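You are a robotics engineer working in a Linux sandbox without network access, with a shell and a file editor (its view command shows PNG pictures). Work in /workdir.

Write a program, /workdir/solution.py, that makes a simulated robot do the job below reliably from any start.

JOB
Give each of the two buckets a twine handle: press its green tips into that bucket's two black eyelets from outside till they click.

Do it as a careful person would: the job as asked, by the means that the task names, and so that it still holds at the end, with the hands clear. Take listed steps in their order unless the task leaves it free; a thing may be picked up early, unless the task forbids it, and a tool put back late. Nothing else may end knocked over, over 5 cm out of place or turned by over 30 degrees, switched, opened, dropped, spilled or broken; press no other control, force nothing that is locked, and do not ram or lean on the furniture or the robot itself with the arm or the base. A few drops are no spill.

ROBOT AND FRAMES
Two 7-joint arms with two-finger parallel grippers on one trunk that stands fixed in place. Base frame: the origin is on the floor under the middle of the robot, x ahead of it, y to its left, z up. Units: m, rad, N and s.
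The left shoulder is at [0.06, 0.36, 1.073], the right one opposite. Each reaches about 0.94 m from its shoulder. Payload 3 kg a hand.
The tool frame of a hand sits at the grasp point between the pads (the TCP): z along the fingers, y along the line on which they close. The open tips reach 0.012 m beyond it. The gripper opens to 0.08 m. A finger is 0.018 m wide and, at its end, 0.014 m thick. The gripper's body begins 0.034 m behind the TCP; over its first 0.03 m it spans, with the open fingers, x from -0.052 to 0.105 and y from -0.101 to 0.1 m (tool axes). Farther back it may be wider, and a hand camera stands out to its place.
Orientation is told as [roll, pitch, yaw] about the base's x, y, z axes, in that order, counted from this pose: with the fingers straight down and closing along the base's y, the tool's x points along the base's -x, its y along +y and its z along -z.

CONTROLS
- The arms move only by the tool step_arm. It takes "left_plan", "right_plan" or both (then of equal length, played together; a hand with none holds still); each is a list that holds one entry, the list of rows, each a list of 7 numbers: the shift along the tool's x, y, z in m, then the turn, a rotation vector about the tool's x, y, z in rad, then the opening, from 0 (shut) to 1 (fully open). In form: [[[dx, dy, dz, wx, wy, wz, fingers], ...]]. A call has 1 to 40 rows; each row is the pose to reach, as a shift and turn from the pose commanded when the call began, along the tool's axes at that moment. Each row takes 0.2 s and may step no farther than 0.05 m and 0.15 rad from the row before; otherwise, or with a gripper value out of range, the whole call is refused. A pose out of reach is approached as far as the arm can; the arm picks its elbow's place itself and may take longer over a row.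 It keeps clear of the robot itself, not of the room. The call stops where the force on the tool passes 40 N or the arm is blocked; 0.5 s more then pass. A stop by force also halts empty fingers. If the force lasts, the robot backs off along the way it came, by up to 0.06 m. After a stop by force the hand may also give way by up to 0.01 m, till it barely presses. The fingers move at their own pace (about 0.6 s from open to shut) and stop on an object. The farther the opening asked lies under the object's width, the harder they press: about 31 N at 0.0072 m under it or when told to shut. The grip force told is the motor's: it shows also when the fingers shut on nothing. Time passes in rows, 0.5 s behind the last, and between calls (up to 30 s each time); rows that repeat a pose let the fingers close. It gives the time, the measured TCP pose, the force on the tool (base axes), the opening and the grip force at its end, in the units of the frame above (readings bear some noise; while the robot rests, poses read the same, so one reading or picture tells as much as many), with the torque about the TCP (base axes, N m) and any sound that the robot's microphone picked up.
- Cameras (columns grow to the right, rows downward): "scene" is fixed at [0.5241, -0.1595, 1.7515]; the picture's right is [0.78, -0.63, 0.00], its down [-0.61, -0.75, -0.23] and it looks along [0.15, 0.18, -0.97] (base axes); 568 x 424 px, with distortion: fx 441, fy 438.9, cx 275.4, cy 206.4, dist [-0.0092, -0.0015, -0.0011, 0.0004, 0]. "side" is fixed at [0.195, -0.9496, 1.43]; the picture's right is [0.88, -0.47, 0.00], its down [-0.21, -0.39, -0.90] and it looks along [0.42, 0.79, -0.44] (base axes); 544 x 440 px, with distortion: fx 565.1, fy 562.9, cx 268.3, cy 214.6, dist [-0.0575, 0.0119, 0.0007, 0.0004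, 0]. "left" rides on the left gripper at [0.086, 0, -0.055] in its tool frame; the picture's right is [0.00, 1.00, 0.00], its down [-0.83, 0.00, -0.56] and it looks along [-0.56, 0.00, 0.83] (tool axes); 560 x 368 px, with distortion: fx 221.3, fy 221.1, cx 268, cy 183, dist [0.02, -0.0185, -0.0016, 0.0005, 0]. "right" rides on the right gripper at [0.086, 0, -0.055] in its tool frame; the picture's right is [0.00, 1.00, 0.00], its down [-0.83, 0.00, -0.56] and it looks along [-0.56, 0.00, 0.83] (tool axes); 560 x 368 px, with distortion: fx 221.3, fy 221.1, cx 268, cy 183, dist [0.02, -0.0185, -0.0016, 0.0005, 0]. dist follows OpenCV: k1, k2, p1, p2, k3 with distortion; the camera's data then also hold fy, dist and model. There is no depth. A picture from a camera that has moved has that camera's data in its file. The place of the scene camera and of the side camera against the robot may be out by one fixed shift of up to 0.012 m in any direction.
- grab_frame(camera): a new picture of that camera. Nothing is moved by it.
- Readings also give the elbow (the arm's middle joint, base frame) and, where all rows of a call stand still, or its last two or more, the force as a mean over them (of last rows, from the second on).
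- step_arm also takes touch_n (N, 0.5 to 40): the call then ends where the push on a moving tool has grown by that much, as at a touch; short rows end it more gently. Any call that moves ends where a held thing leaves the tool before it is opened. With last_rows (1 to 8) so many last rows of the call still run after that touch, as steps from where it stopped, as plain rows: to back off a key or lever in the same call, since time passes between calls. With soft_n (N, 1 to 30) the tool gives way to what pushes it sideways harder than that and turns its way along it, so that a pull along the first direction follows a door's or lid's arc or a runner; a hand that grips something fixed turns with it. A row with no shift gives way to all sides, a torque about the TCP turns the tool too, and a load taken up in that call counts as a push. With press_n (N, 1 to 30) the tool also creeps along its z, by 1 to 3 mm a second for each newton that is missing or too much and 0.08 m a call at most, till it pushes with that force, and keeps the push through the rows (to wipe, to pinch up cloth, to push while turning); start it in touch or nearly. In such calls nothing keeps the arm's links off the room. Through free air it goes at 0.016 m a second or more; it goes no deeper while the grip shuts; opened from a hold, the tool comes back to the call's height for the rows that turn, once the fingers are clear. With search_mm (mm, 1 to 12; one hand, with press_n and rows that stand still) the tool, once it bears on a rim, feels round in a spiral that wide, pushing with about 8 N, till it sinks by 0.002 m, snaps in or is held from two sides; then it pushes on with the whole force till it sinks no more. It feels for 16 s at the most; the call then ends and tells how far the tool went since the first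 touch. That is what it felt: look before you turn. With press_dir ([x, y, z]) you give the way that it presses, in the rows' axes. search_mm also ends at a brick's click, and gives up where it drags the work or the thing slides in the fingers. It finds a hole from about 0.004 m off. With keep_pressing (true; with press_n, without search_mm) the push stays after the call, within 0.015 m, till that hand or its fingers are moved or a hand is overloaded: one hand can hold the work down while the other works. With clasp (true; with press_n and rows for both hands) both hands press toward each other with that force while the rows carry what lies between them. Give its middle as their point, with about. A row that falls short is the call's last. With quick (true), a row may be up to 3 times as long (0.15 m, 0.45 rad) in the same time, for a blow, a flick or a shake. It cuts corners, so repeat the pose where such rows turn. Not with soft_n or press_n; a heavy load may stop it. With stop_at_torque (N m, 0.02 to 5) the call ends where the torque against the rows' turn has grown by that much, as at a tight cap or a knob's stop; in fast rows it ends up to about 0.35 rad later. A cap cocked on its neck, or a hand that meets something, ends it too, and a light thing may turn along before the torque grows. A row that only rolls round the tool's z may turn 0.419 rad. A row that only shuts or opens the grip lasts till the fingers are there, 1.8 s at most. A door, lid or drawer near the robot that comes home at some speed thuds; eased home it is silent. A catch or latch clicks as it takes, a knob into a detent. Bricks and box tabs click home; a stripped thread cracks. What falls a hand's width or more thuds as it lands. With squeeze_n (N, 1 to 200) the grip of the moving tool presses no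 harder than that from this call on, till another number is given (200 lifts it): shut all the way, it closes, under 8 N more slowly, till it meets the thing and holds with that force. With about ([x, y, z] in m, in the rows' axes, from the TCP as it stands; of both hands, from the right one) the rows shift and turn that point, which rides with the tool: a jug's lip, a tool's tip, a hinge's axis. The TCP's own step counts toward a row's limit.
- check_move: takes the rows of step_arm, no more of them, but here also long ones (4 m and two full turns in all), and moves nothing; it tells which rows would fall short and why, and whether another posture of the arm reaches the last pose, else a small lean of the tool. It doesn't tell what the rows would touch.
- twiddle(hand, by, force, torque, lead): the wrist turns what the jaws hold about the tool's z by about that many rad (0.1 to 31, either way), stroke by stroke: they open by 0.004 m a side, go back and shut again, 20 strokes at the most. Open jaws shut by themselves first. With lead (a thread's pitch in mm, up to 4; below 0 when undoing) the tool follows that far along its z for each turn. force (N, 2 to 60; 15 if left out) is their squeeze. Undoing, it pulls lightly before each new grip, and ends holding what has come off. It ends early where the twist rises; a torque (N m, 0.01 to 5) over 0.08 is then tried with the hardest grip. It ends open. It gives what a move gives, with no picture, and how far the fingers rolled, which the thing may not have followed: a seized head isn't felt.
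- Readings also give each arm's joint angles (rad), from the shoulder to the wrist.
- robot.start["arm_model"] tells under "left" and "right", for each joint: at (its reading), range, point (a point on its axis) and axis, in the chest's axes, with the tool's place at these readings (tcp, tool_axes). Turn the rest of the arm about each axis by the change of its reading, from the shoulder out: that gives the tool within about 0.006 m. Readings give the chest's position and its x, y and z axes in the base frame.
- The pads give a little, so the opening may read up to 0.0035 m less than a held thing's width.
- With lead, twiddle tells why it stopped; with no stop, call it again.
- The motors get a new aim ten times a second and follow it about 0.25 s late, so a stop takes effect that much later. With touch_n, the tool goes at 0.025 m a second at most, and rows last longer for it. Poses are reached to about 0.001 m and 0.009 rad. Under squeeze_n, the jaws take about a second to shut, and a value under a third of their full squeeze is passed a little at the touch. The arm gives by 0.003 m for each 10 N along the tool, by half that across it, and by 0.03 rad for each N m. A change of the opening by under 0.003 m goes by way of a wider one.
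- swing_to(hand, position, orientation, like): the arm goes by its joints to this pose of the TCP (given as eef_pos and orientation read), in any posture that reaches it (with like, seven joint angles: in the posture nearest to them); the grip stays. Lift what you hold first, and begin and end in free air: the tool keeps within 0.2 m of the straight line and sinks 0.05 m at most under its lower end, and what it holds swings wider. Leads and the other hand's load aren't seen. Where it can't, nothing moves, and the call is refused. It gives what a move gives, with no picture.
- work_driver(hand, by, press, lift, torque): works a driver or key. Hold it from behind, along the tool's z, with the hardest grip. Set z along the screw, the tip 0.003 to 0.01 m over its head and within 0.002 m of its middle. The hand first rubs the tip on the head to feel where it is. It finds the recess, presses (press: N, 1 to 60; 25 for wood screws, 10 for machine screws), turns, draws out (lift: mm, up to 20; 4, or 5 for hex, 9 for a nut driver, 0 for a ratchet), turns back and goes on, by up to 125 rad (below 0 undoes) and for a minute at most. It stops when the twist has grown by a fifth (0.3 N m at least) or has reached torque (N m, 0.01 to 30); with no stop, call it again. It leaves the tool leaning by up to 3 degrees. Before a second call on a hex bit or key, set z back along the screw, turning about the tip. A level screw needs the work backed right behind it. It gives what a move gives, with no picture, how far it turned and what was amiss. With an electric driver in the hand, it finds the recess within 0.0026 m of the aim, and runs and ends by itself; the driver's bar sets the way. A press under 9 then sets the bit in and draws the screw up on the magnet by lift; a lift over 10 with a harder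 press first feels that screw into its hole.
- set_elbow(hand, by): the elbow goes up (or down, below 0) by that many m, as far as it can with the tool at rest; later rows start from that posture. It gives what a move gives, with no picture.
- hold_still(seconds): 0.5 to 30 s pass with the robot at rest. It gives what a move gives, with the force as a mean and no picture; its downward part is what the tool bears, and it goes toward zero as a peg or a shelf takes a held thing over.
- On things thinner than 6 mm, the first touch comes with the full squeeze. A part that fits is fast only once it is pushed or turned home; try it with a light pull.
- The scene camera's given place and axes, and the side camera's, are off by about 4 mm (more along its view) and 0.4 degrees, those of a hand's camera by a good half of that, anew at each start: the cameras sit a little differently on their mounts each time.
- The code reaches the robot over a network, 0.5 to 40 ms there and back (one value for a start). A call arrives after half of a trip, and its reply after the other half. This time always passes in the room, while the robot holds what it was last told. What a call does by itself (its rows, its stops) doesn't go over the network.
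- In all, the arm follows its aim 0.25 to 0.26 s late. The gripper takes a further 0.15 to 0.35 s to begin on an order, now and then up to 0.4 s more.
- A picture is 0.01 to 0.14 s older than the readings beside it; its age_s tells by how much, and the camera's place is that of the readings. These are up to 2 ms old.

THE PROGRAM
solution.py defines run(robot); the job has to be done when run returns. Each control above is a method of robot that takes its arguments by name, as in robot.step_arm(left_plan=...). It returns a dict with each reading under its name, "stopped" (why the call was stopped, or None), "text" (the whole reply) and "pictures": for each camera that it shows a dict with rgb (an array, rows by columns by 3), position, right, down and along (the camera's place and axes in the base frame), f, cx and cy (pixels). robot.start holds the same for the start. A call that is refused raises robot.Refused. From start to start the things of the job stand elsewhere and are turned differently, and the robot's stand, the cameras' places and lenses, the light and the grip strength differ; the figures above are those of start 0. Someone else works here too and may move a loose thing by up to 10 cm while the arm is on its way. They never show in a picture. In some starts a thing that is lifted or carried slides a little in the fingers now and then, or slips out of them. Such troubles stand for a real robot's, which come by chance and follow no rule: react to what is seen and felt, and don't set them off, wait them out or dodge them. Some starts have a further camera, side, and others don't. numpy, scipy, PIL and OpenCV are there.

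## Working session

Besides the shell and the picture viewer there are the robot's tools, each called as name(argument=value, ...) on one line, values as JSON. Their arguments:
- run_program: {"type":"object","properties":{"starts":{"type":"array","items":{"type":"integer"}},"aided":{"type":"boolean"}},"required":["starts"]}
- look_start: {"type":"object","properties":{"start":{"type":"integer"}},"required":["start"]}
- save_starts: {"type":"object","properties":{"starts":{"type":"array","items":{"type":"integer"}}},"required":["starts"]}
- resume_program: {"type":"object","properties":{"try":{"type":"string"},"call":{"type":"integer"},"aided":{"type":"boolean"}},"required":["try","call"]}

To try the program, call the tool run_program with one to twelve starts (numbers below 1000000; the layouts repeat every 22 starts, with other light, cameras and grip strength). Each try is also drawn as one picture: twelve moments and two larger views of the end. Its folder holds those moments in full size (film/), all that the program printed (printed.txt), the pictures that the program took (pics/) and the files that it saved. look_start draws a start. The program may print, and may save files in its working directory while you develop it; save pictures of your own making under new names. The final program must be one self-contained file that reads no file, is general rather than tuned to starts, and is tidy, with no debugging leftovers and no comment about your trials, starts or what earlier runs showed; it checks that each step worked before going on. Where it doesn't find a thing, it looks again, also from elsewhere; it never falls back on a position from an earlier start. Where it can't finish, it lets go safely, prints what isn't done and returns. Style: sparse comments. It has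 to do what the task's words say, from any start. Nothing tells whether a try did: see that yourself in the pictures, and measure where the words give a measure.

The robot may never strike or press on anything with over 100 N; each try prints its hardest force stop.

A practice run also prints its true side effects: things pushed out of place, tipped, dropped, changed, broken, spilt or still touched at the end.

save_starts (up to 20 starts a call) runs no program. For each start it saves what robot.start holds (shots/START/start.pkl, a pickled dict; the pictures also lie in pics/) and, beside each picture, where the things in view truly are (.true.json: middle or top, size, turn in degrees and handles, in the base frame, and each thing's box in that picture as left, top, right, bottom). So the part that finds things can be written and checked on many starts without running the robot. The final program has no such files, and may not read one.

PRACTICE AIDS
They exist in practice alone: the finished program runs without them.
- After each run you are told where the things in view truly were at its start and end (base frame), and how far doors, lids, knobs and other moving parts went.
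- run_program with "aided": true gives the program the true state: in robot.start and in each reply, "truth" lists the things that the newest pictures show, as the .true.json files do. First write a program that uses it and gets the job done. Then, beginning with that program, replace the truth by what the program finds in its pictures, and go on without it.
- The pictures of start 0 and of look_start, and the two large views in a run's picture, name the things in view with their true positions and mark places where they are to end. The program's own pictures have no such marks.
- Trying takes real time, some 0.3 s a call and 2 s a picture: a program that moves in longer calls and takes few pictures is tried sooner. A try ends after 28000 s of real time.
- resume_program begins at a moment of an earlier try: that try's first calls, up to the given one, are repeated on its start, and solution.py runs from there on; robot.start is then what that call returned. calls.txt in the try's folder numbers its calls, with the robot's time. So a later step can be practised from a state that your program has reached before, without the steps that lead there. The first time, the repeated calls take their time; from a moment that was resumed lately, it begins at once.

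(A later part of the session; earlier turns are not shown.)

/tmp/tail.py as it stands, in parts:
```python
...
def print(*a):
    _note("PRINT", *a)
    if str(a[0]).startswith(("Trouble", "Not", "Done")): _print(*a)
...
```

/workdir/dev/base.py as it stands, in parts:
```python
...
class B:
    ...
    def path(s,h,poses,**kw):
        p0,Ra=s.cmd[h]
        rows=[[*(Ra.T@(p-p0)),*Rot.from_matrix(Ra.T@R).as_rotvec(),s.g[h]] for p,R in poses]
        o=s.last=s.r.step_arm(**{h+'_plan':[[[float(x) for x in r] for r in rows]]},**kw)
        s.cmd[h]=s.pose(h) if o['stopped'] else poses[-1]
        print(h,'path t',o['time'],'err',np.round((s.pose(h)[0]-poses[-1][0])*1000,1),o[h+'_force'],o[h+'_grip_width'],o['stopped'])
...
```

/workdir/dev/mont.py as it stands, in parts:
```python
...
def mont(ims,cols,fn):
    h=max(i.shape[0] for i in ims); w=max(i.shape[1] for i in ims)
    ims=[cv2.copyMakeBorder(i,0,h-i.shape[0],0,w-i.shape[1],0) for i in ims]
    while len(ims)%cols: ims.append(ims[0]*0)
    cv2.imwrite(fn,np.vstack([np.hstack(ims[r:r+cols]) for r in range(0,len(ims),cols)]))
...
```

View /workdir/runs/029_start304/film.png

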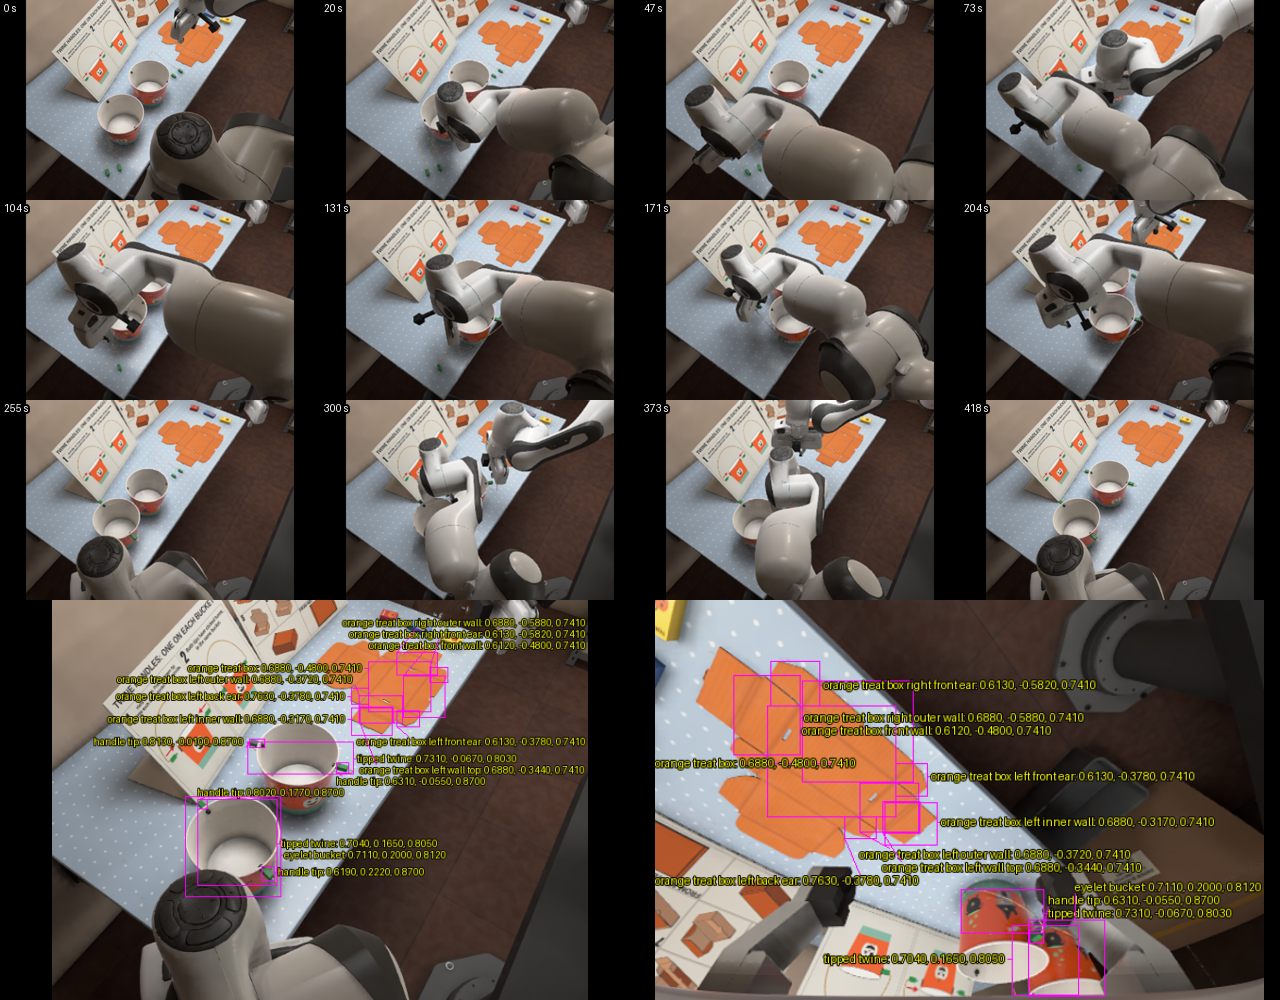

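run_program(starts=[306,307,308,309,310,311,312,313])

```text
start 306: the program ran to its end; ended at 408 s after 254 calls; force stops 0; side effects: none; picture: runs/030_start306/film.png
truly, at the start (base frame, m): tipped twine middle [0.738, 0.285, 0.742]; handle tip middle [0.624, 0.277, 0.746], turned -8.0 degrees; handle tip middle [0.631, 0.324, 0.746], turned -8.0 degrees; tipped twine middle [0.845, -0.302, 0.742]; handle tip middle [0.754, -0.232, 0.746], turned -25.0 degrees; handle tip middle [0.733, -0.276, 0.746], turned -25.0 degrees; eyelet bucket middle [0.703, -0.085, 0.812], turned 151.0 degrees; eyelet bucket middle [0.751, 0.135, 0.812], turned 96.0 degrees; orange treat box left inner wall middle [0.688, -0.367, 0.741], turned to 0.0 degrees (shut 90.0, open 0.0); orange treat box left wall top middle [0.688, -0.394, 0.741], turned to -0.0 degrees (shut 90.0, open 0.0); orange treat box left front ear middle [0.613, -0.428, 0.741], turned to -0.0 degrees (shut 90.0, open 0.0)
truly, at the end (base frame, m): tipped twine middle [0.778, 0.184, 0.803]; handle tip middle [0.683, 0.216, 0.87], turned -27.0 degrees; handle tip middle [0.828, 0.098, 0.87], turned 125.0 degrees; tipped twine middle [0.712, -0.117, 0.804]; handle tip middle [0.612, -0.109, 0.87], turned 27.0 degrees; handle tip middle [0.791, -0.057, 0.87], turned -94.0 degrees; orange treat box left front ear middle [0.613, -0.428, 0.741], turned to -0.0 degrees (shut 90.0, open 0.0); orange treat box front wall middle [0.612, -0.53, 0.741], turned to 0.0 degrees (shut 90.0, open 0.0); orange treat box left outer wall middle [0.688, -0.422, 0.741], turned to -0.0 degrees (shut 90.0, open 0.0); orange treat box left wall top middle [0.688, -0.394, 0.741], turned to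 -0.0 degrees (shut 90.0, open 0.0); orange treat box left inner wall middle [0.688, -0.367, 0.741], turned to 0.0 degrees (shut 90.0, open 0.0); orange treat box middle [0.688, -0.53, 0.741], turned -90.0 degrees; orange treat box right front ear middle [0.613, -0.632, 0.741], turned to -0.0 degrees (shut 90.0, open 0.0); orange treat box left back ear middle [0.763, -0.428, 0.741], turned to 0.0 degrees (shut 90.0, open 0.0); orange treat box back wall middle [0.764, -0.53, 0.741], turned to -0.0 degrees (shut 90.0, open 0.0); orange treat box right outer wall middle [0.688, -0.638, 0.741], turned to -0.0 degrees (shut 90.0, open 0.0)
truly, parts that move: orange treat box left inner wall turns from 90 (shut) to 0 (open) degrees: 0 at the start, 0 to 0 on the way, 0 at the end; orange treat box left wall top turns from 90 (shut) to 0 (open) degrees: -0 at the start, -0 to -0 on the way, -0 at the end; orange treat box left front ear turns from 90 (shut) to 0 (open) degrees: -0 at the start, -0 to -0 on the way, -0 at the end; orange treat box left outer wall turns from 90 (shut) to 0 (open) degrees: -0 at the start, -0 to -0 on the way, -0 at the end; orange treat box left back ear turns from 90 (shut) to 0 (open) degrees: 0 at the start, 0 to 0 on the way, 0 at the end; orange treat box left lid wing turns from 90 (shut) to 0 (open) degrees: 0 at the start, 0 to 0 on the way, 0 at the end; orange treat box front wall turns from 90 (shut) to 0 (open) degrees: 0 at the start, 0 to 0 on the way, 0 at the end; orange treat box right front ear turns from 90 (shut) to 0 (open) degrees: -0 at the start, -0 to -0 on the way, -0 at the end

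start 307: the program ran to its end; ended at 372 s after 239 calls; force stops 0; side effects: none; picture: runs/030_start307/film.png
truly, at the start (base frame, m): tipped twine middle [0.811, 0.141, 0.742]; handle tip middle [0.701, 0.171, 0.746], turned -27.0 degrees; handle tip middle [0.723, 0.214, 0.746], turned -28.0 degrees; tipped twine middle [0.832, -0.425, 0.742]; handle tip middle [0.746, -0.35, 0.746], turned -29.0 degrees; handle tip middle [0.723, -0.392, 0.746], turned -29.0 degrees; eyelet bucket middle [0.713, -0.187, 0.812], turned 151.0 degrees; eyelet bucket middle [0.71, 0.025, 0.812], turned 123.0 degrees; orange treat box left inner wall middle [0.688, -0.467, 0.741], turned to 0.0 degrees (shut 90.0, open 0.0)
truly, at the end (base frame, m): tipped twine middle [0.716, 0.081, 0.804]; handle tip middle [0.8, 0.026, 0.87], turned -97.0 degrees; handle tip middle [0.616, 0.066, 0.87], turned 78.0 degrees; tipped twine middle [0.72, -0.221, 0.804]; handle tip middle [0.621, -0.214, 0.87], turned 91.0 degrees; handle tip middle [0.801, -0.16, 0.87], turned -137.0 degrees; orange treat box left front ear middle [0.613, -0.528, 0.741], turned to -0.0 degrees (shut 90.0, open 0.0); orange treat box left inner wall middle [0.688, -0.467, 0.741], turned to 0.0 degrees (shut 90.0, open 0.0); orange treat box left wall top middle [0.688, -0.494, 0.741], turned to -0.0 degrees (shut 90.0, open 0.0); orange treat box left outer wall middle [0.688, -0.522, 0.741], turned to -0.0 degrees (shut 90.0, open 0.0); orange treat box front wall middle [0.612, -0.63, 0.741], turned to 0.0 degrees (shut 90.0, open 0.0); eyelet bucket middle [0.711, -0.187, 0.812], turned 152.0 degrees; orange treat box middle [0.688, -0.63, 0.741], turned -90.0 degrees;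 orange treat box left back ear middle [0.763, -0.528, 0.741], turned to 0.0 degrees (shut 90.0, open 0.0); orange treat box right front ear middle [0.613, -0.732, 0.741], turned to -0.0 degrees (shut 90.0, open 0.0); orange treat box back wall middle [0.764, -0.63, 0.741], turned to -0.0 degrees (shut 90.0, open 0.0)
truly, parts that move: orange treat box left inner wall turns from 90 (shut) to 0 (open) degrees: 0 at the start, 0 to 0 on the way, 0 at the end; orange treat box left wall top turns from 90 (shut) to 0 (open) degrees: -0 at the start, -0 to -0 on the way, -0 at the end; orange treat box left front ear turns from 90 (shut) to 0 (open) degrees: -0 at the start, -0 to -0 on the way, -0 at the end; orange treat box left outer wall turns from 90 (shut) to 0 (open) degrees: -0 at the start, -0 to -0 on the way, -0 at the end; orange treat box left back ear turns from 90 (shut) to 0 (open) degrees: 0 at the start, 0 to 0 on the way, 0 at the end; orange treat box left lid wing turns from 90 (shut) to 0 (open) degrees: 0 at the start, 0 to 0 on the way, 0 at the end; orange treat box front wall turns from 90 (shut) to 0 (open) degrees: 0 at the start, 0 to 0 on the way, 0 at the end; orange treat box right front ear turns from 90 (shut) to 0 (open) degrees: -0 at the start, -0 to -0 on the way, -0 at the end

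start 308: the program ran to its end; ended at 362 s after 234 calls; force stops 0; side effects: none; picture: runs/030_start308/film.png
truly, at the start (base frame, m): tipped twine middle [0.775, 0.262, 0.742]; handle tip middle [0.661, 0.274, 0.746], turned -18.0 degrees; handle tip middle [0.676, 0.32, 0.746], turned -18.0 degrees; tipped twine middle [0.831, -0.259, 0.742]; handle tip middle [0.72, -0.232, 0.746], turned -1.0 degrees; handle tip middle [0.719, -0.28, 0.746], turned -1.0 degrees; eyelet bucket middle [0.71, -0.085, 0.812], turned 147.0 degrees; eyelet bucket middle [0.714, 0.117, 0.812], turned 107.0 degrees; orange treat box left inner wall middle [0.688, -0.367, 0.741], turned to 0.0 degrees (shut 90.0, open 0.0)
truly, at the end (base frame, m): tipped twine middle [0.736, 0.164, 0.829]; handle tip middle [0.795, 0.097, 0.87], turned -135.0 degrees; handle tip middle [0.629, 0.183, 0.87], turned -90.0 degrees; tipped twine middle [0.715, -0.119, 0.804]; handle tip middle [0.799, -0.065, 0.87], turned -170.0 degrees; handle tip middle [0.616, -0.105, 0.87], turned 4.0 degrees; orange treat box left front ear middle [0.613, -0.428, 0.741], turned to -0.0 degrees (shut 90.0, open 0.0); orange treat box front wall middle [0.612, -0.53, 0.741], turned to 0.0 degrees (shut 90.0, open 0.0); orange treat box left outer wall middle [0.688, -0.422, 0.741], turned to -0.0 degrees (shut 90.0, open 0.0); orange treat box left wall top middle [0.688, -0.394, 0.741], turned to -0.0 degrees (shut 90.0, open 0.0); orange treat box left inner wall middle [0.688, -0.367, 0.741], turned to 0.0 degrees (shut 90.0, open 0.0); orange treat box middle [0.688, -0.53, 0.741], turned -90.0 degrees; orange treat box right front ear middle [0.613, -0.632, 0.741], turned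 to -0.0 degrees (shut 90.0, open 0.0); orange treat box left back ear middle [0.763, -0.428, 0.741], turned to 0.0 degrees (shut 90.0, open 0.0); orange treat box back wall middle [0.764, -0.53, 0.741], turned to -0.0 degrees (shut 90.0, open 0.0); orange treat box right outer wall middle [0.688, -0.638, 0.741], turned to -0.0 degrees (shut 90.0, open 0.0)
truly, parts that move: orange treat box left inner wall turns from 90 (shut) to 0 (open) degrees: 0 at the start, 0 to 0 on the way, 0 at the end; orange treat box left wall top turns from 90 (shut) to 0 (open) degrees: -0 at the start, -0 to -0 on the way, -0 at the end; orange treat box left front ear turns from 90 (shut) to 0 (open) degrees: -0 at the start, -0 to -0 on the way, -0 at the end; orange treat box left outer wall turns from 90 (shut) to 0 (open) degrees: -0 at the start, -0 to -0 on the way, -0 at the end; orange treat box left back ear turns from 90 (shut) to 0 (open) degrees: 0 at the start, 0 to 0 on the way, 0 at the end; orange treat box left lid wing turns from 90 (shut) to 0 (open) degrees: 0 at the start, 0 to 0 on the way, 0 at the end; orange treat box front wall turns from 90 (shut) to 0 (open) degrees: 0 at the start, 0 to 0 on the way, 0 at the end; orange treat box right front ear turns from 90 (shut) to 0 (open) degrees: -0 at the start, -0 to -0 on the way, -0 at the end

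start 309: the program ran to its end; ended at 396 s after 247 calls; force stops 0; side effects: none; picture: runs/030_start309/film.png
truly, at the start (base frame, m): tipped twine middle [0.723, 0.247, 0.702]; handle tip middle [0.677, 0.172, 0.746], turned -107.0 degrees; handle tip middle [0.654, 0.214, 0.746], turned -29.0 degrees; tipped twine middle [0.754, -0.368, 0.742]; handle tip middle [0.643, -0.337, 0.746], turned -3.0 degrees; handle tip middle [0.641, -0.385, 0.746], turned -3.0 degrees; eyelet bucket middle [0.71, -0.185, 0.812], turned 147.0 degrees; orange treat box left inner wall middle [0.688, -0.467, 0.741], turned to 0.0 degrees (shut 90.0, open 0.0); eyelet bucket middle [0.71, 0.025, 0.812], turned 123.0 degrees; orange treat box left wall top middle [0.688, -0.494, 0.741], turned to -0.0 degrees (shut 90.0, open 0.0); orange treat box left front ear middle [0.613, -0.528, 0.741], turned to -0.0 degrees (shut 90.0, open 0.0); orange treat box left outer wall middle [0.688, -0.522, 0.741], turned to -0.0 degrees (shut 90.0, open 0.0); orange treat box left back ear middle [0.763, -0.528, 0.741], turned to 0.0 degrees (shut 90.0, open 0.0)
truly, at the end (base frame, m): tipped twine middle [0.718, 0.083, 0.804]; handle tip middle [0.802, 0.032, 0.87], turned -87.0 degrees; handle tip middle [0.619, 0.064, 0.87], turned -36.0 degrees; tipped twine middle [0.694, -0.157, 0.827]; handle tip middle [0.618, -0.208, 0.87], turned 23.0 degrees; handle tip middle [0.799, -0.164, 0.87], turned -133.0 degrees; orange treat box left front ear middle [0.613, -0.528, 0.741], turned to -0.0 degrees (shut 90.0, open 0.0); orange treat box left inner wall middle [0.688, -0.467, 0.741], turned to 0.0 degrees (shut 90.0, open 0.0); orange treat box left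 wall top middle [0.688, -0.494, 0.741], turned to -0.0 degrees (shut 90.0, open 0.0); orange treat box left outer wall middle [0.688, -0.522, 0.741], turned to -0.0 degrees (shut 90.0, open 0.0); orange treat box front wall middle [0.612, -0.63, 0.741], turned to 0.0 degrees (shut 90.0, open 0.0); eyelet bucket middle [0.709, -0.186, 0.812], turned 148.0 degrees; orange treat box middle [0.688, -0.63, 0.741], turned -90.0 degrees; orange treat box left back ear middle [0.763, -0.528, 0.741], turned to 0.0 degrees (shut 90.0, open 0.0); orange treat box right front ear middle [0.613, -0.732, 0.741], turned to -0.0 degrees (shut 90.0, open 0.0); orange treat box back wall middle [0.764, -0.63, 0.741], turned to -0.0 degrees (shut 90.0, open 0.0)
truly, parts that move: orange treat box left inner wall turns from 90 (shut) to 0 (open) degrees: 0 at the start, 0 to 0 on the way, 0 at the end; orange treat box left wall top turns from 90 (shut) to 0 (open) degrees: -0 at the start, -0 to -0 on the way, -0 at the end; orange treat box left front ear turns from 90 (shut) to 0 (open) degrees: -0 at the start, -0 to -0 on the way, -0 at the end; orange treat box left outer wall turns from 90 (shut) to 0 (open) degrees: -0 at the start, -0 to -0 on the way, -0 at the end; orange treat box left back ear turns from 90 (shut) to 0 (open) degrees: 0 at the start, 0 to 0 on the way, 0 at the end; orange treat box left lid wing turns from 90 (shut) to 0 (open) degrees: 0 at the start, 0 to 0 on the way, 0 at the end; orange treat box front wall turns from 90 (shut) to 0 (open) degrees: 0 at the start, 0 to 0 on the way, 0 at the end; orange treat box right front ear turns from 90 (shut) to 0 (open) degrees: -0 at the start, -0 to -0 on the way, -0 at the end

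start 310: the program ran to its end; ended at 388 s after 253 calls; force stops 0; side effects: none; picture: runs/030_start310/film.png
truly, at the start (base frame, m): tipped twine middle [0.82, 0.244, 0.708]; handle tip middle [0.77, 0.165, 0.746], turned -107.0 degrees; handle tip middle [0.746, 0.207, 0.746], turned -22.0 degrees; tipped twine middle [0.756, -0.382, 0.742]; handle tip middle [0.657, -0.324, 0.746], turned -18.0 degrees; handle tip middle [0.642, -0.37, 0.746], turned -18.0 degrees; eyelet bucket middle [0.71, -0.185, 0.812], turned 147.0 degrees; eyelet bucket middle [0.71, 0.025, 0.812], turned 123.0 degrees; orange treat box left inner wall middle [0.688, -0.467, 0.741], turned to 0.0 degrees (shut 90.0, open 0.0); orange treat box left wall top middle [0.688, -0.494, 0.741], turned to -0.0 degrees (shut 90.0, open 0.0); orange treat box left front ear middle [0.613, -0.528, 0.741], turned to -0.0 degrees (shut 90.0, open 0.0); orange treat box left outer wall middle [0.688, -0.522, 0.741], turned to -0.0 degrees (shut 90.0, open 0.0)
truly, at the end (base frame, m): tipped twine middle [0.718, 0.082, 0.803]; handle tip middle [0.801, 0.028, 0.87], turned -161.0 degrees; handle tip middle [0.619, 0.067, 0.87], turned 63.0 degrees; tipped twine middle [0.716, -0.218, 0.805]; handle tip middle [0.619, -0.201, 0.87], turned 71.0 degrees; handle tip middle [0.802, -0.163, 0.87], turned 115.0 degrees; orange treat box left front ear middle [0.613, -0.528, 0.741], turned to -0.0 degrees (shut 90.0, open 0.0); orange treat box left inner wall middle [0.688, -0.467, 0.741], turned to 0.0 degrees (shut 90.0, open 0.0); orange treat box left wall top middle [0.688, -0.494, 0.741], turned to -0.0 degrees (shut 90.0, open 0.0); orange treat box left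 outer wall middle [0.688, -0.522, 0.741], turned to -0.0 degrees (shut 90.0, open 0.0); orange treat box front wall middle [0.612, -0.63, 0.741], turned to 0.0 degrees (shut 90.0, open 0.0); eyelet bucket middle [0.711, -0.182, 0.812], turned 147.0 degrees; orange treat box middle [0.688, -0.63, 0.741], turned -90.0 degrees; orange treat box left back ear middle [0.763, -0.528, 0.741], turned to 0.0 degrees (shut 90.0, open 0.0); orange treat box right front ear middle [0.613, -0.732, 0.741], turned to -0.0 degrees (shut 90.0, open 0.0); orange treat box back wall middle [0.764, -0.63, 0.741], turned to -0.0 degrees (shut 90.0, open 0.0)
truly, parts that move: orange treat box left inner wall turns from 90 (shut) to 0 (open) degrees: 0 at the start, 0 to 0 on the way, 0 at the end; orange treat box left wall top turns from 90 (shut) to 0 (open) degrees: -0 at the start, -0 to -0 on the way, -0 at the end; orange treat box left front ear turns from 90 (shut) to 0 (open) degrees: -0 at the start, -0 to -0 on the way, -0 at the end; orange treat box left outer wall turns from 90 (shut) to 0 (open) degrees: -0 at the start, -0 to -0 on the way, -0 at the end; orange treat box left back ear turns from 90 (shut) to 0 (open) degrees: 0 at the start, 0 to 0 on the way, 0 at the end; orange treat box left lid wing turns from 90 (shut) to 0 (open) degrees: 0 at the start, 0 to 0 on the way, 0 at the end; orange treat box front wall turns from 90 (shut) to 0 (open) degrees: 0 at the start, 0 to 0 on the way, 0 at the end; orange treat box right front ear turns from 90 (shut) to 0 (open) degrees: -0 at the start, -0 to -0 on the way, -0 at the end

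start 311: the program ran to its end; ended at 382 s after 255 calls; force stops 0; side effects: none; picture: runs/030_start311/film.png
truly, at the start (base frame, m): tipped twine middle [0.674, 0.247, 0.703]; handle tip middle [0.626, 0.171, 0.746], turned -99.0 degrees; handle tip middle [0.605, 0.214, 0.746], turned -14.0 degrees; tipped twine middle [0.789, -0.397, 0.742]; handle tip middle [0.683, -0.353, 0.746], turned -11.0 degrees; handle tip middle [0.675, -0.4, 0.746], turned -11.0 degrees; eyelet bucket middle [0.71, -0.185, 0.812], turned 147.0 degrees; eyelet bucket middle [0.71, 0.025, 0.812], turned 123.0 degrees; orange treat box left inner wall middle [0.688, -0.467, 0.741], turned to 0.0 degrees (shut 90.0, open 0.0); orange treat box left wall top middle [0.688, -0.494, 0.741], turned to -0.0 degrees (shut 90.0, open 0.0)
truly, at the end (base frame, m): tipped twine middle [0.719, 0.082, 0.804]; handle tip middle [0.803, 0.028, 0.87], turned 166.0 degrees; handle tip middle [0.62, 0.066, 0.87], turned -65.0 degrees; tipped twine middle [0.717, -0.22, 0.804]; handle tip middle [0.619, -0.203, 0.87], turned 75.0 degrees; handle tip middle [0.802, -0.166, 0.87], turned -123.0 degrees; orange treat box left front ear middle [0.613, -0.528, 0.741], turned to -0.0 degrees (shut 90.0, open 0.0); orange treat box left inner wall middle [0.688, -0.467, 0.741], turned to 0.0 degrees (shut 90.0, open 0.0); orange treat box left wall top middle [0.688, -0.494, 0.741], turned to -0.0 degrees (shut 90.0, open 0.0); orange treat box left outer wall middle [0.688, -0.522, 0.741], turned to -0.0 degrees (shut 90.0, open 0.0); orange treat box front wall middle [0.612, -0.63, 0.741], turned to 0.0 degrees (shut 90.0, open 0.0); eyelet bucket middle [0.711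, -0.185, 0.812], turned 147.0 degrees; orange treat box middle [0.688, -0.63, 0.741], turned -90.0 degrees; orange treat box left back ear middle [0.763, -0.528, 0.741], turned to 0.0 degrees (shut 90.0, open 0.0); orange treat box right front ear middle [0.613, -0.732, 0.741], turned to -0.0 degrees (shut 90.0, open 0.0); orange treat box back wall middle [0.764, -0.63, 0.741], turned to -0.0 degrees (shut 90.0, open 0.0)
truly, parts that move: orange treat box left inner wall turns from 90 (shut) to 0 (open) degrees: 0 at the start, 0 to 0 on the way, 0 at the end; orange treat box left wall top turns from 90 (shut) to 0 (open) degrees: -0 at the start, -0 to -0 on the way, -0 at the end; orange treat box left front ear turns from 90 (shut) to 0 (open) degrees: -0 at the start, -0 to -0 on the way, -0 at the end; orange treat box left outer wall turns from 90 (shut) to 0 (open) degrees: -0 at the start, -0 to -0 on the way, -0 at the end; orange treat box left back ear turns from 90 (shut) to 0 (open) degrees: 0 at the start, 0 to 0 on the way, 0 at the end; orange treat box left lid wing turns from 90 (shut) to 0 (open) degrees: 0 at the start, 0 to 0 on the way, 0 at the end; orange treat box front wall turns from 90 (shut) to 0 (open) degrees: 0 at the start, 0 to 0 on the way, 0 at the end; orange treat box right front ear turns from 90 (shut) to 0 (open) degrees: -0 at the start, -0 to -0 on the way, -0 at the end

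start 312: the program ran to its end; ended at 377 s after 243 calls; force stops 0; side effects: none; picture: runs/030_start312/film.png
truly, at the start (base frame, m): tipped twine middle [0.744, 0.264, 0.742]; handle tip middle [0.638, 0.222, 0.746], turned 9.0 degrees; handle tip middle [0.63, 0.27, 0.746], turned 9.0 degrees; tipped twine middle [0.764, -0.301, 0.742]; handle tip middle [0.683, -0.307, 0.746], turned -34.0 degrees; handle tip middle [0.656, -0.347, 0.746], turned -34.0 degrees; eyelet bucket middle [0.71, -0.135, 0.812], turned 147.0 degrees; eyelet bucket middle [0.71, 0.075, 0.812], turned 123.0 degrees; orange treat box left inner wall middle [0.688, -0.417, 0.741], turned to 0.0 degrees (shut 90.0, open 0.0); orange treat box left wall top middle [0.688, -0.444, 0.741], turned to -0.0 degrees (shut 90.0, open 0.0); orange treat box left front ear middle [0.613, -0.478, 0.741], turned to -0.0 degrees (shut 90.0, open 0.0)
truly, at the end (base frame, m): tipped twine middle [0.715, 0.131, 0.804]; handle tip middle [0.798, 0.077, 0.87], turned 153.0 degrees; handle tip middle [0.615, 0.117, 0.87], turned -7.0 degrees; tipped twine middle [0.722, -0.166, 0.804]; handle tip middle [0.619, -0.153, 0.87], turned 37.0 degrees; handle tip middle [0.804, -0.114, 0.87], turned -159.0 degrees; orange treat box left front ear middle [0.613, -0.478, 0.741], turned to -0.0 degrees (shut 90.0, open 0.0); orange treat box left inner wall middle [0.688, -0.417, 0.741], turned to 0.0 degrees (shut 90.0, open 0.0); orange treat box left wall top middle [0.688, -0.444, 0.741], turned to -0.0 degrees (shut 90.0, open 0.0); orange treat box front wall middle [0.612, -0.58, 0.741], turned to 0.0 degrees (shut 90.0, open 0.0); orange treat box left outer wall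 middle [0.688, -0.472, 0.741], turned to -0.0 degrees (shut 90.0, open 0.0); orange treat box middle [0.688, -0.58, 0.741], turned -90.0 degrees; orange treat box left back ear middle [0.763, -0.478, 0.741], turned to 0.0 degrees (shut 90.0, open 0.0); orange treat box right front ear middle [0.613, -0.682, 0.741], turned to -0.0 degrees (shut 90.0, open 0.0); eyelet bucket middle [0.712, -0.133, 0.812], turned 147.0 degrees; orange treat box back wall middle [0.764, -0.58, 0.741], turned to -0.0 degrees (shut 90.0, open 0.0)
truly, parts that move: orange treat box left inner wall turns from 90 (shut) to 0 (open) degrees: 0 at the start, 0 to 0 on the way, 0 at the end; orange treat box left wall top turns from 90 (shut) to 0 (open) degrees: -0 at the start, -0 to -0 on the way, -0 at the end; orange treat box left front ear turns from 90 (shut) to 0 (open) degrees: -0 at the start, -0 to -0 on the way, -0 at the end; orange treat box left outer wall turns from 90 (shut) to 0 (open) degrees: -0 at the start, -0 to -0 on the way, -0 at the end; orange treat box left back ear turns from 90 (shut) to 0 (open) degrees: 0 at the start, 0 to 0 on the way, 0 at the end; orange treat box left lid wing turns from 90 (shut) to 0 (open) degrees: 0 at the start, 0 to 0 on the way, 0 at the end; orange treat box front wall turns from 90 (shut) to 0 (open) degrees: 0 at the start, 0 to 0 on the way, 0 at the end; orange treat box back wall turns from 90 (shut) to 0 (open) degrees: -0 at the start, -0 to -0 on the way, -0 at the end

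start 313: the program ran to its end; ended at 398 s after 242 calls; force stops 0; side effects: none; picture: runs/030_start313/film.png
truly, at the start (base frame, m): tipped twine middle [0.702, 0.278, 0.742]; handle tip middle [0.59, 0.254, 0.746], turned 0.0 degrees; handle tip middle [0.59, 0.302, 0.746], turned 0.0 degrees; tipped twine middle [0.713, -0.275, 0.742]; handle tip middle [0.604, -0.243, 0.746], turned -4.0 degrees; handle tip middle [0.6, -0.29, 0.746], turned -4.0 degrees; eyelet bucket middle [0.71, -0.085, 0.812], turned 147.0 degrees; eyelet bucket middle [0.71, 0.125, 0.812], turned 123.0 degrees
truly, at the end (base frame, m): tipped twine middle [0.704, 0.112, 0.803]; handle tip middle [0.8, 0.126, 0.87], turned 133.0 degrees; handle tip middle [0.618, 0.168, 0.87], turned 25.0 degrees; tipped twine middle [0.717, -0.116, 0.804]; handle tip middle [0.8, -0.061, 0.87], turned 172.0 degrees; handle tip middle [0.617, -0.102, 0.87], turned 32.0 degrees; orange treat box left front ear middle [0.613, -0.428, 0.741], turned to -0.0 degrees (shut 90.0, open 0.0); orange treat box front wall middle [0.612, -0.53, 0.741], turned to 0.0 degrees (shut 90.0, open 0.0); orange treat box left outer wall middle [0.688, -0.422, 0.741], turned to -0.0 degrees (shut 90.0, open 0.0); orange treat box left wall top middle [0.688, -0.394, 0.741], turned to -0.0 degrees (shut 90.0, open 0.0); orange treat box left inner wall middle [0.688, -0.367, 0.741], turned to 0.0 degrees (shut 90.0, open 0.0); orange treat box middle [0.688, -0.53, 0.741], turned -90.0 degrees; orange treat box right front ear middle [0.613, -0.632, 0.741], turned to -0.0 degrees (shut 90.0, open 0.0); orange treat box left back ear middle [0.763, -0.428, 0.741], turned to 0.0 degrees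 (shut 90.0, open 0.0); orange treat box back wall middle [0.764, -0.53, 0.741], turned to -0.0 degrees (shut 90.0, open 0.0); orange treat box right outer wall middle [0.688, -0.638, 0.741], turned to -0.0 degrees (shut 90.0, open 0.0)
truly, parts that move: orange treat box left inner wall turns from 90 (shut) to 0 (open) degrees: 0 at the start, 0 to 0 on the way, 0 at the end; orange treat box left wall top turns from 90 (shut) to 0 (open) degrees: -0 at the start, -0 to -0 on the way, -0 at the end; orange treat box left front ear turns from 90 (shut) to 0 (open) degrees: -0 at the start, -0 to -0 on the way, -0 at the end; orange treat box left outer wall turns from 90 (shut) to 0 (open) degrees: -0 at the start, -0 to -0 on the way, -0 at the end; orange treat box left back ear turns from 90 (shut) to 0 (open) degrees: 0 at the start, 0 to 0 on the way, 0 at the end; orange treat box left lid wing turns from 90 (shut) to 0 (open) degrees: 0 at the start, 0 to 0 on the way, 0 at the end; orange treat box front wall turns from 90 (shut) to 0 (open) degrees: 0 at the start, 0 to 0 on the way, 0 at the end; orange treat box right front ear turns from 90 (shut) to 0 (open) degrees: -0 at the start, -0 to -0 on the way, -0 at the end
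```

```bash
cd /workdir && for s in 306 307 308 309 310 311 312 313; do echo "== $s: $(cat runs/030_start$s/printed.txt)"; done; ls runs/030_start308 runs/030_start308/film; ls runs/030_start308/pics | tail -12; ls runs/030_start309/pics | tail -12; tail -5 runs/030_start308/calls.txt; cat dev/mont.py
```

```text
== 306: 
== 307: 
== 308: 
== 309: 
== 310: 
== 311: 
== 312: 
== 313: 
runs/030_start308:
calls.txt
film
film.png
pics
printed.txt
solution.py

runs/030_start308/film:
00_0s.png
01_19s.png
02_50s.png
03_66s.png
04_88s.png
05_116s.png
06_147s.png
07_178s.png
08_211s.png
09_250s.png
10_316s.png
11_362s.png
243_right.json
243_right.png
248_left.json
248_left.png
249_right.json
249_right.png
253_right.json
253_right.png
266_left.json
266_left.png
267_right.json
267_right.png
257_right.json
257_right.png
263_left.json
263_left.png
264_right.json
264_right.png
269_right.json
269_right.png
281_left.json
281_left.png
282_right.json
282_right.png
230 356.9 s step_arm
231 356.9 s grab_frame
232 356.9 s grab_frame
233 359.8 s step_arm
234 362.1 s step_arm
import sys,pickle,cv2,numpy as np
def mont(ims,cols,fn):
    h=max(i.shape[0] for i in ims); w=max(i.shape[1] for i in ims)
    ims=[cv2.copyMakeBorder(i,0,h-i.shape[0],0,w-i.shape[1],0) for i in ims]
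    while len(ims)%cols: ims.append(ims[0]*0)
    cv2.imwrite(fn,np.vstack([np.hstack(ims[r:r+cols]) for r in range(0,len(ims),cols)]))
if __name__=='__main__':
    L=pickle.load(open(sys.argv[1]+'/log.pkl','rb'))
    ims=[]
    idx=eval(sys.argv[3]) if len(sys.argv)>3 else range(len(L))
    k=float(sys.argv[4]) if len(sys.argv)>4 else 1
    for i in idx:
        e=L[i]
        im=cv2.resize(e['pic']['rgb'][:,:,::-1],None,fx=k,fy=k,interpolation=cv2.INTER_CUBIC); cv2.putText(im,f"{i} {e.get('name') or ''}",(5,20),0,0.6,(0,255,255),2); ims.append(im)
    mont(ims,int(sys.argv[2]),'v/m.png')
```

View /workdir/runs/030_start308/film.png

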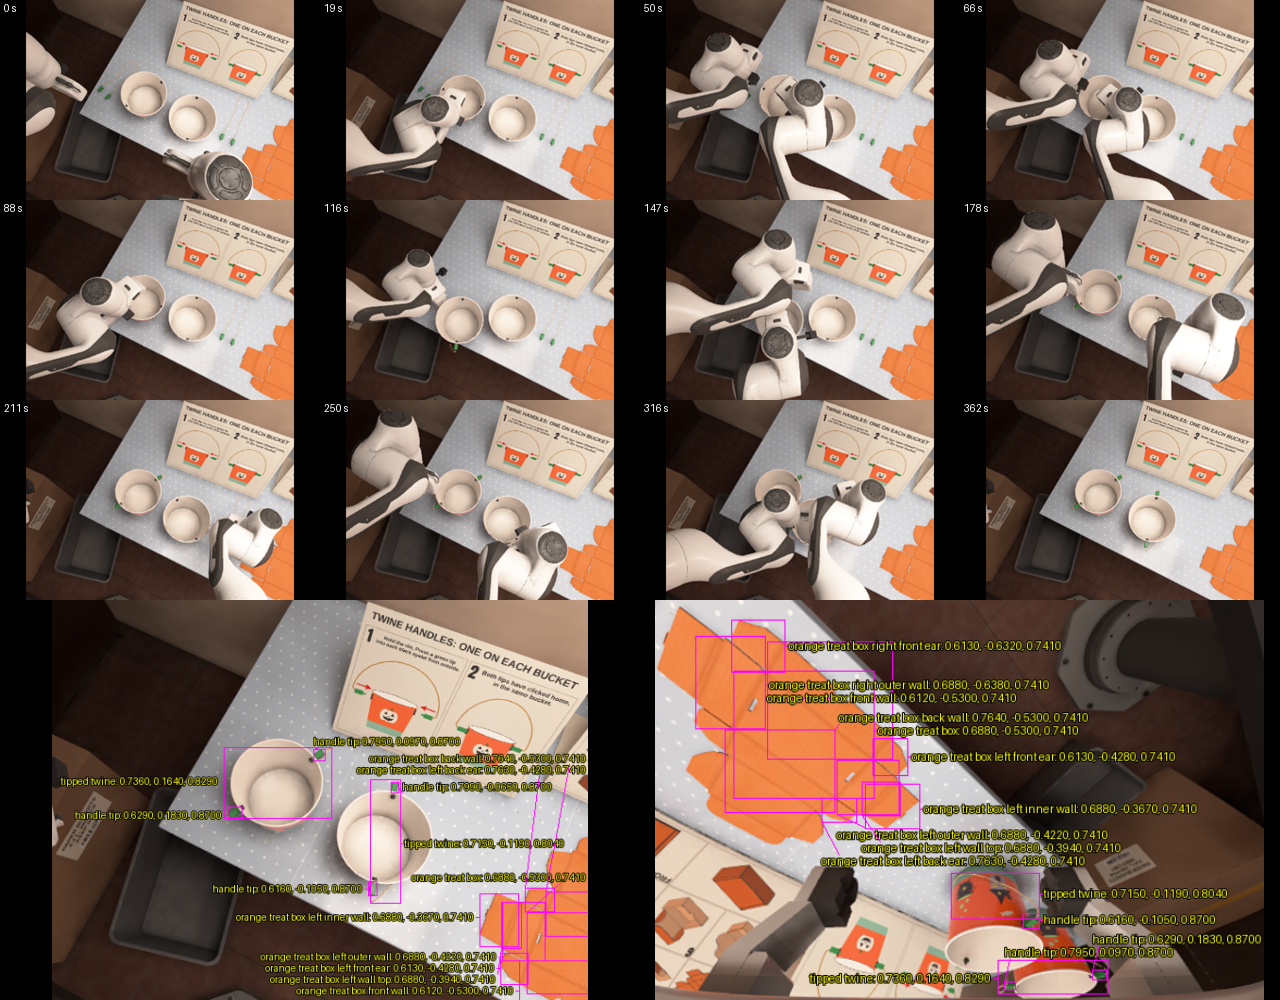

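View /workdir/runs/030_start309/film.png

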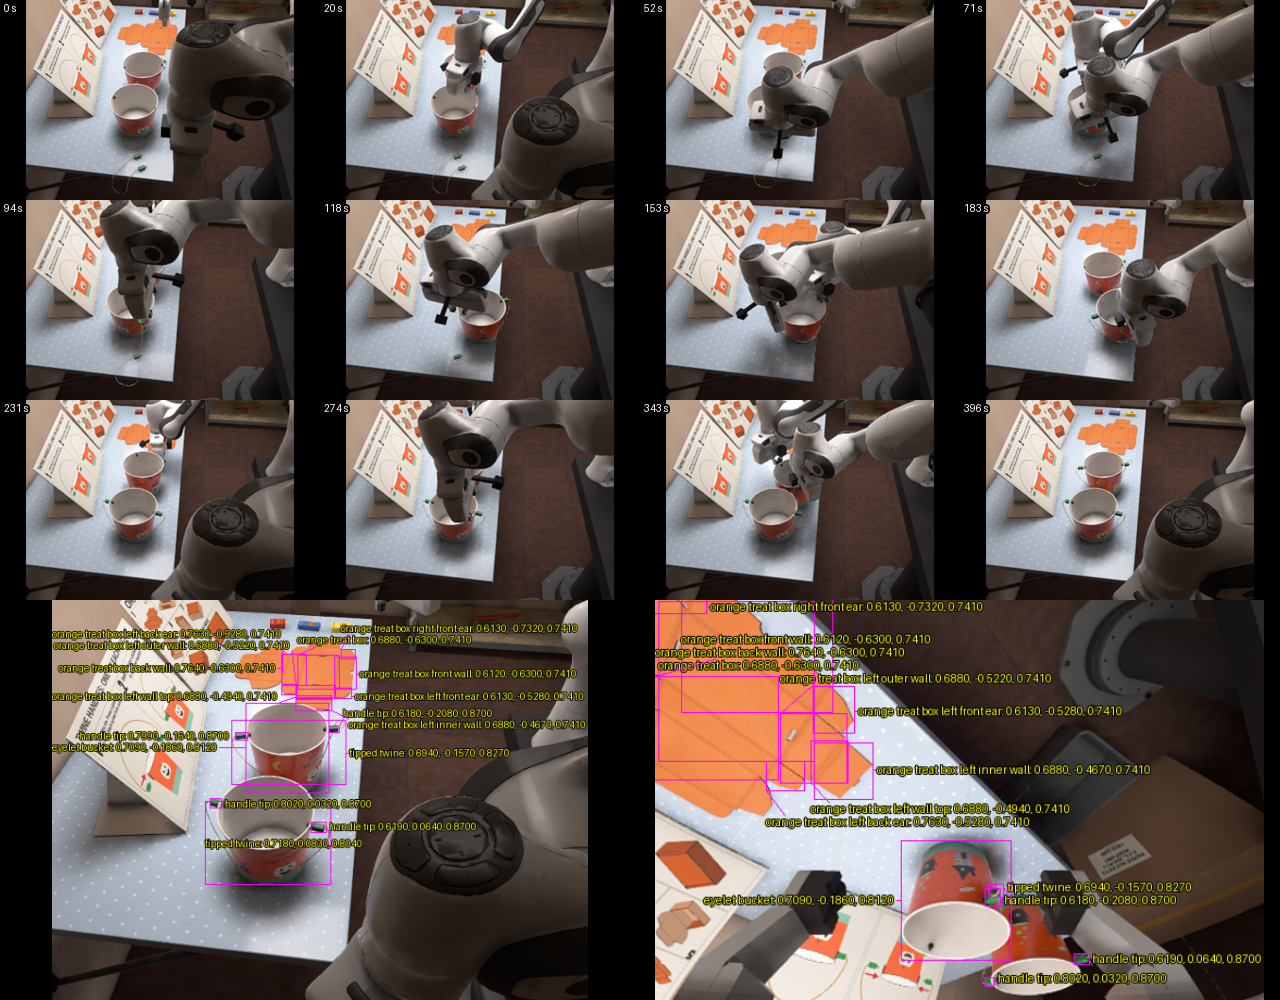

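```bash
cd /workdir && python - <<'E'
import cv2,numpy as np,sys
sys.path.insert(0,'dev')
from mont import mont
def up(p,k=2,box=None):
    im=cv2.imread(p)
    if box: im=im[box[1]:box[3],box[0]:box[2]]
    return cv2.resize(im,None,fx=k,fy=k,interpolation=cv2.INTER_CUBIC)
print(cv2.imread('runs/030_start308/film/11_362s.png').shape, cv2.imread('runs/030_start309/film/11_396s.png').shape)
mont([up('runs/030_start308/film/11_362s.png',3,(160,110,390,330)),up('runs/030_start309/film/11_396s.png',3,(130,90,360,310)),
 up('runs/030_start308/pics/266_left.png',1.25),up('runs/030_start309/pics/281_left.png',1.25),
 up('runs/030_start308/pics/267_right.png',1.25),up('runs/030_start309/pics/282_right.png',1.25)],2,'v/end_308_309.png')
E
```

```text
(400, 640, 3) (400, 640, 3)
```

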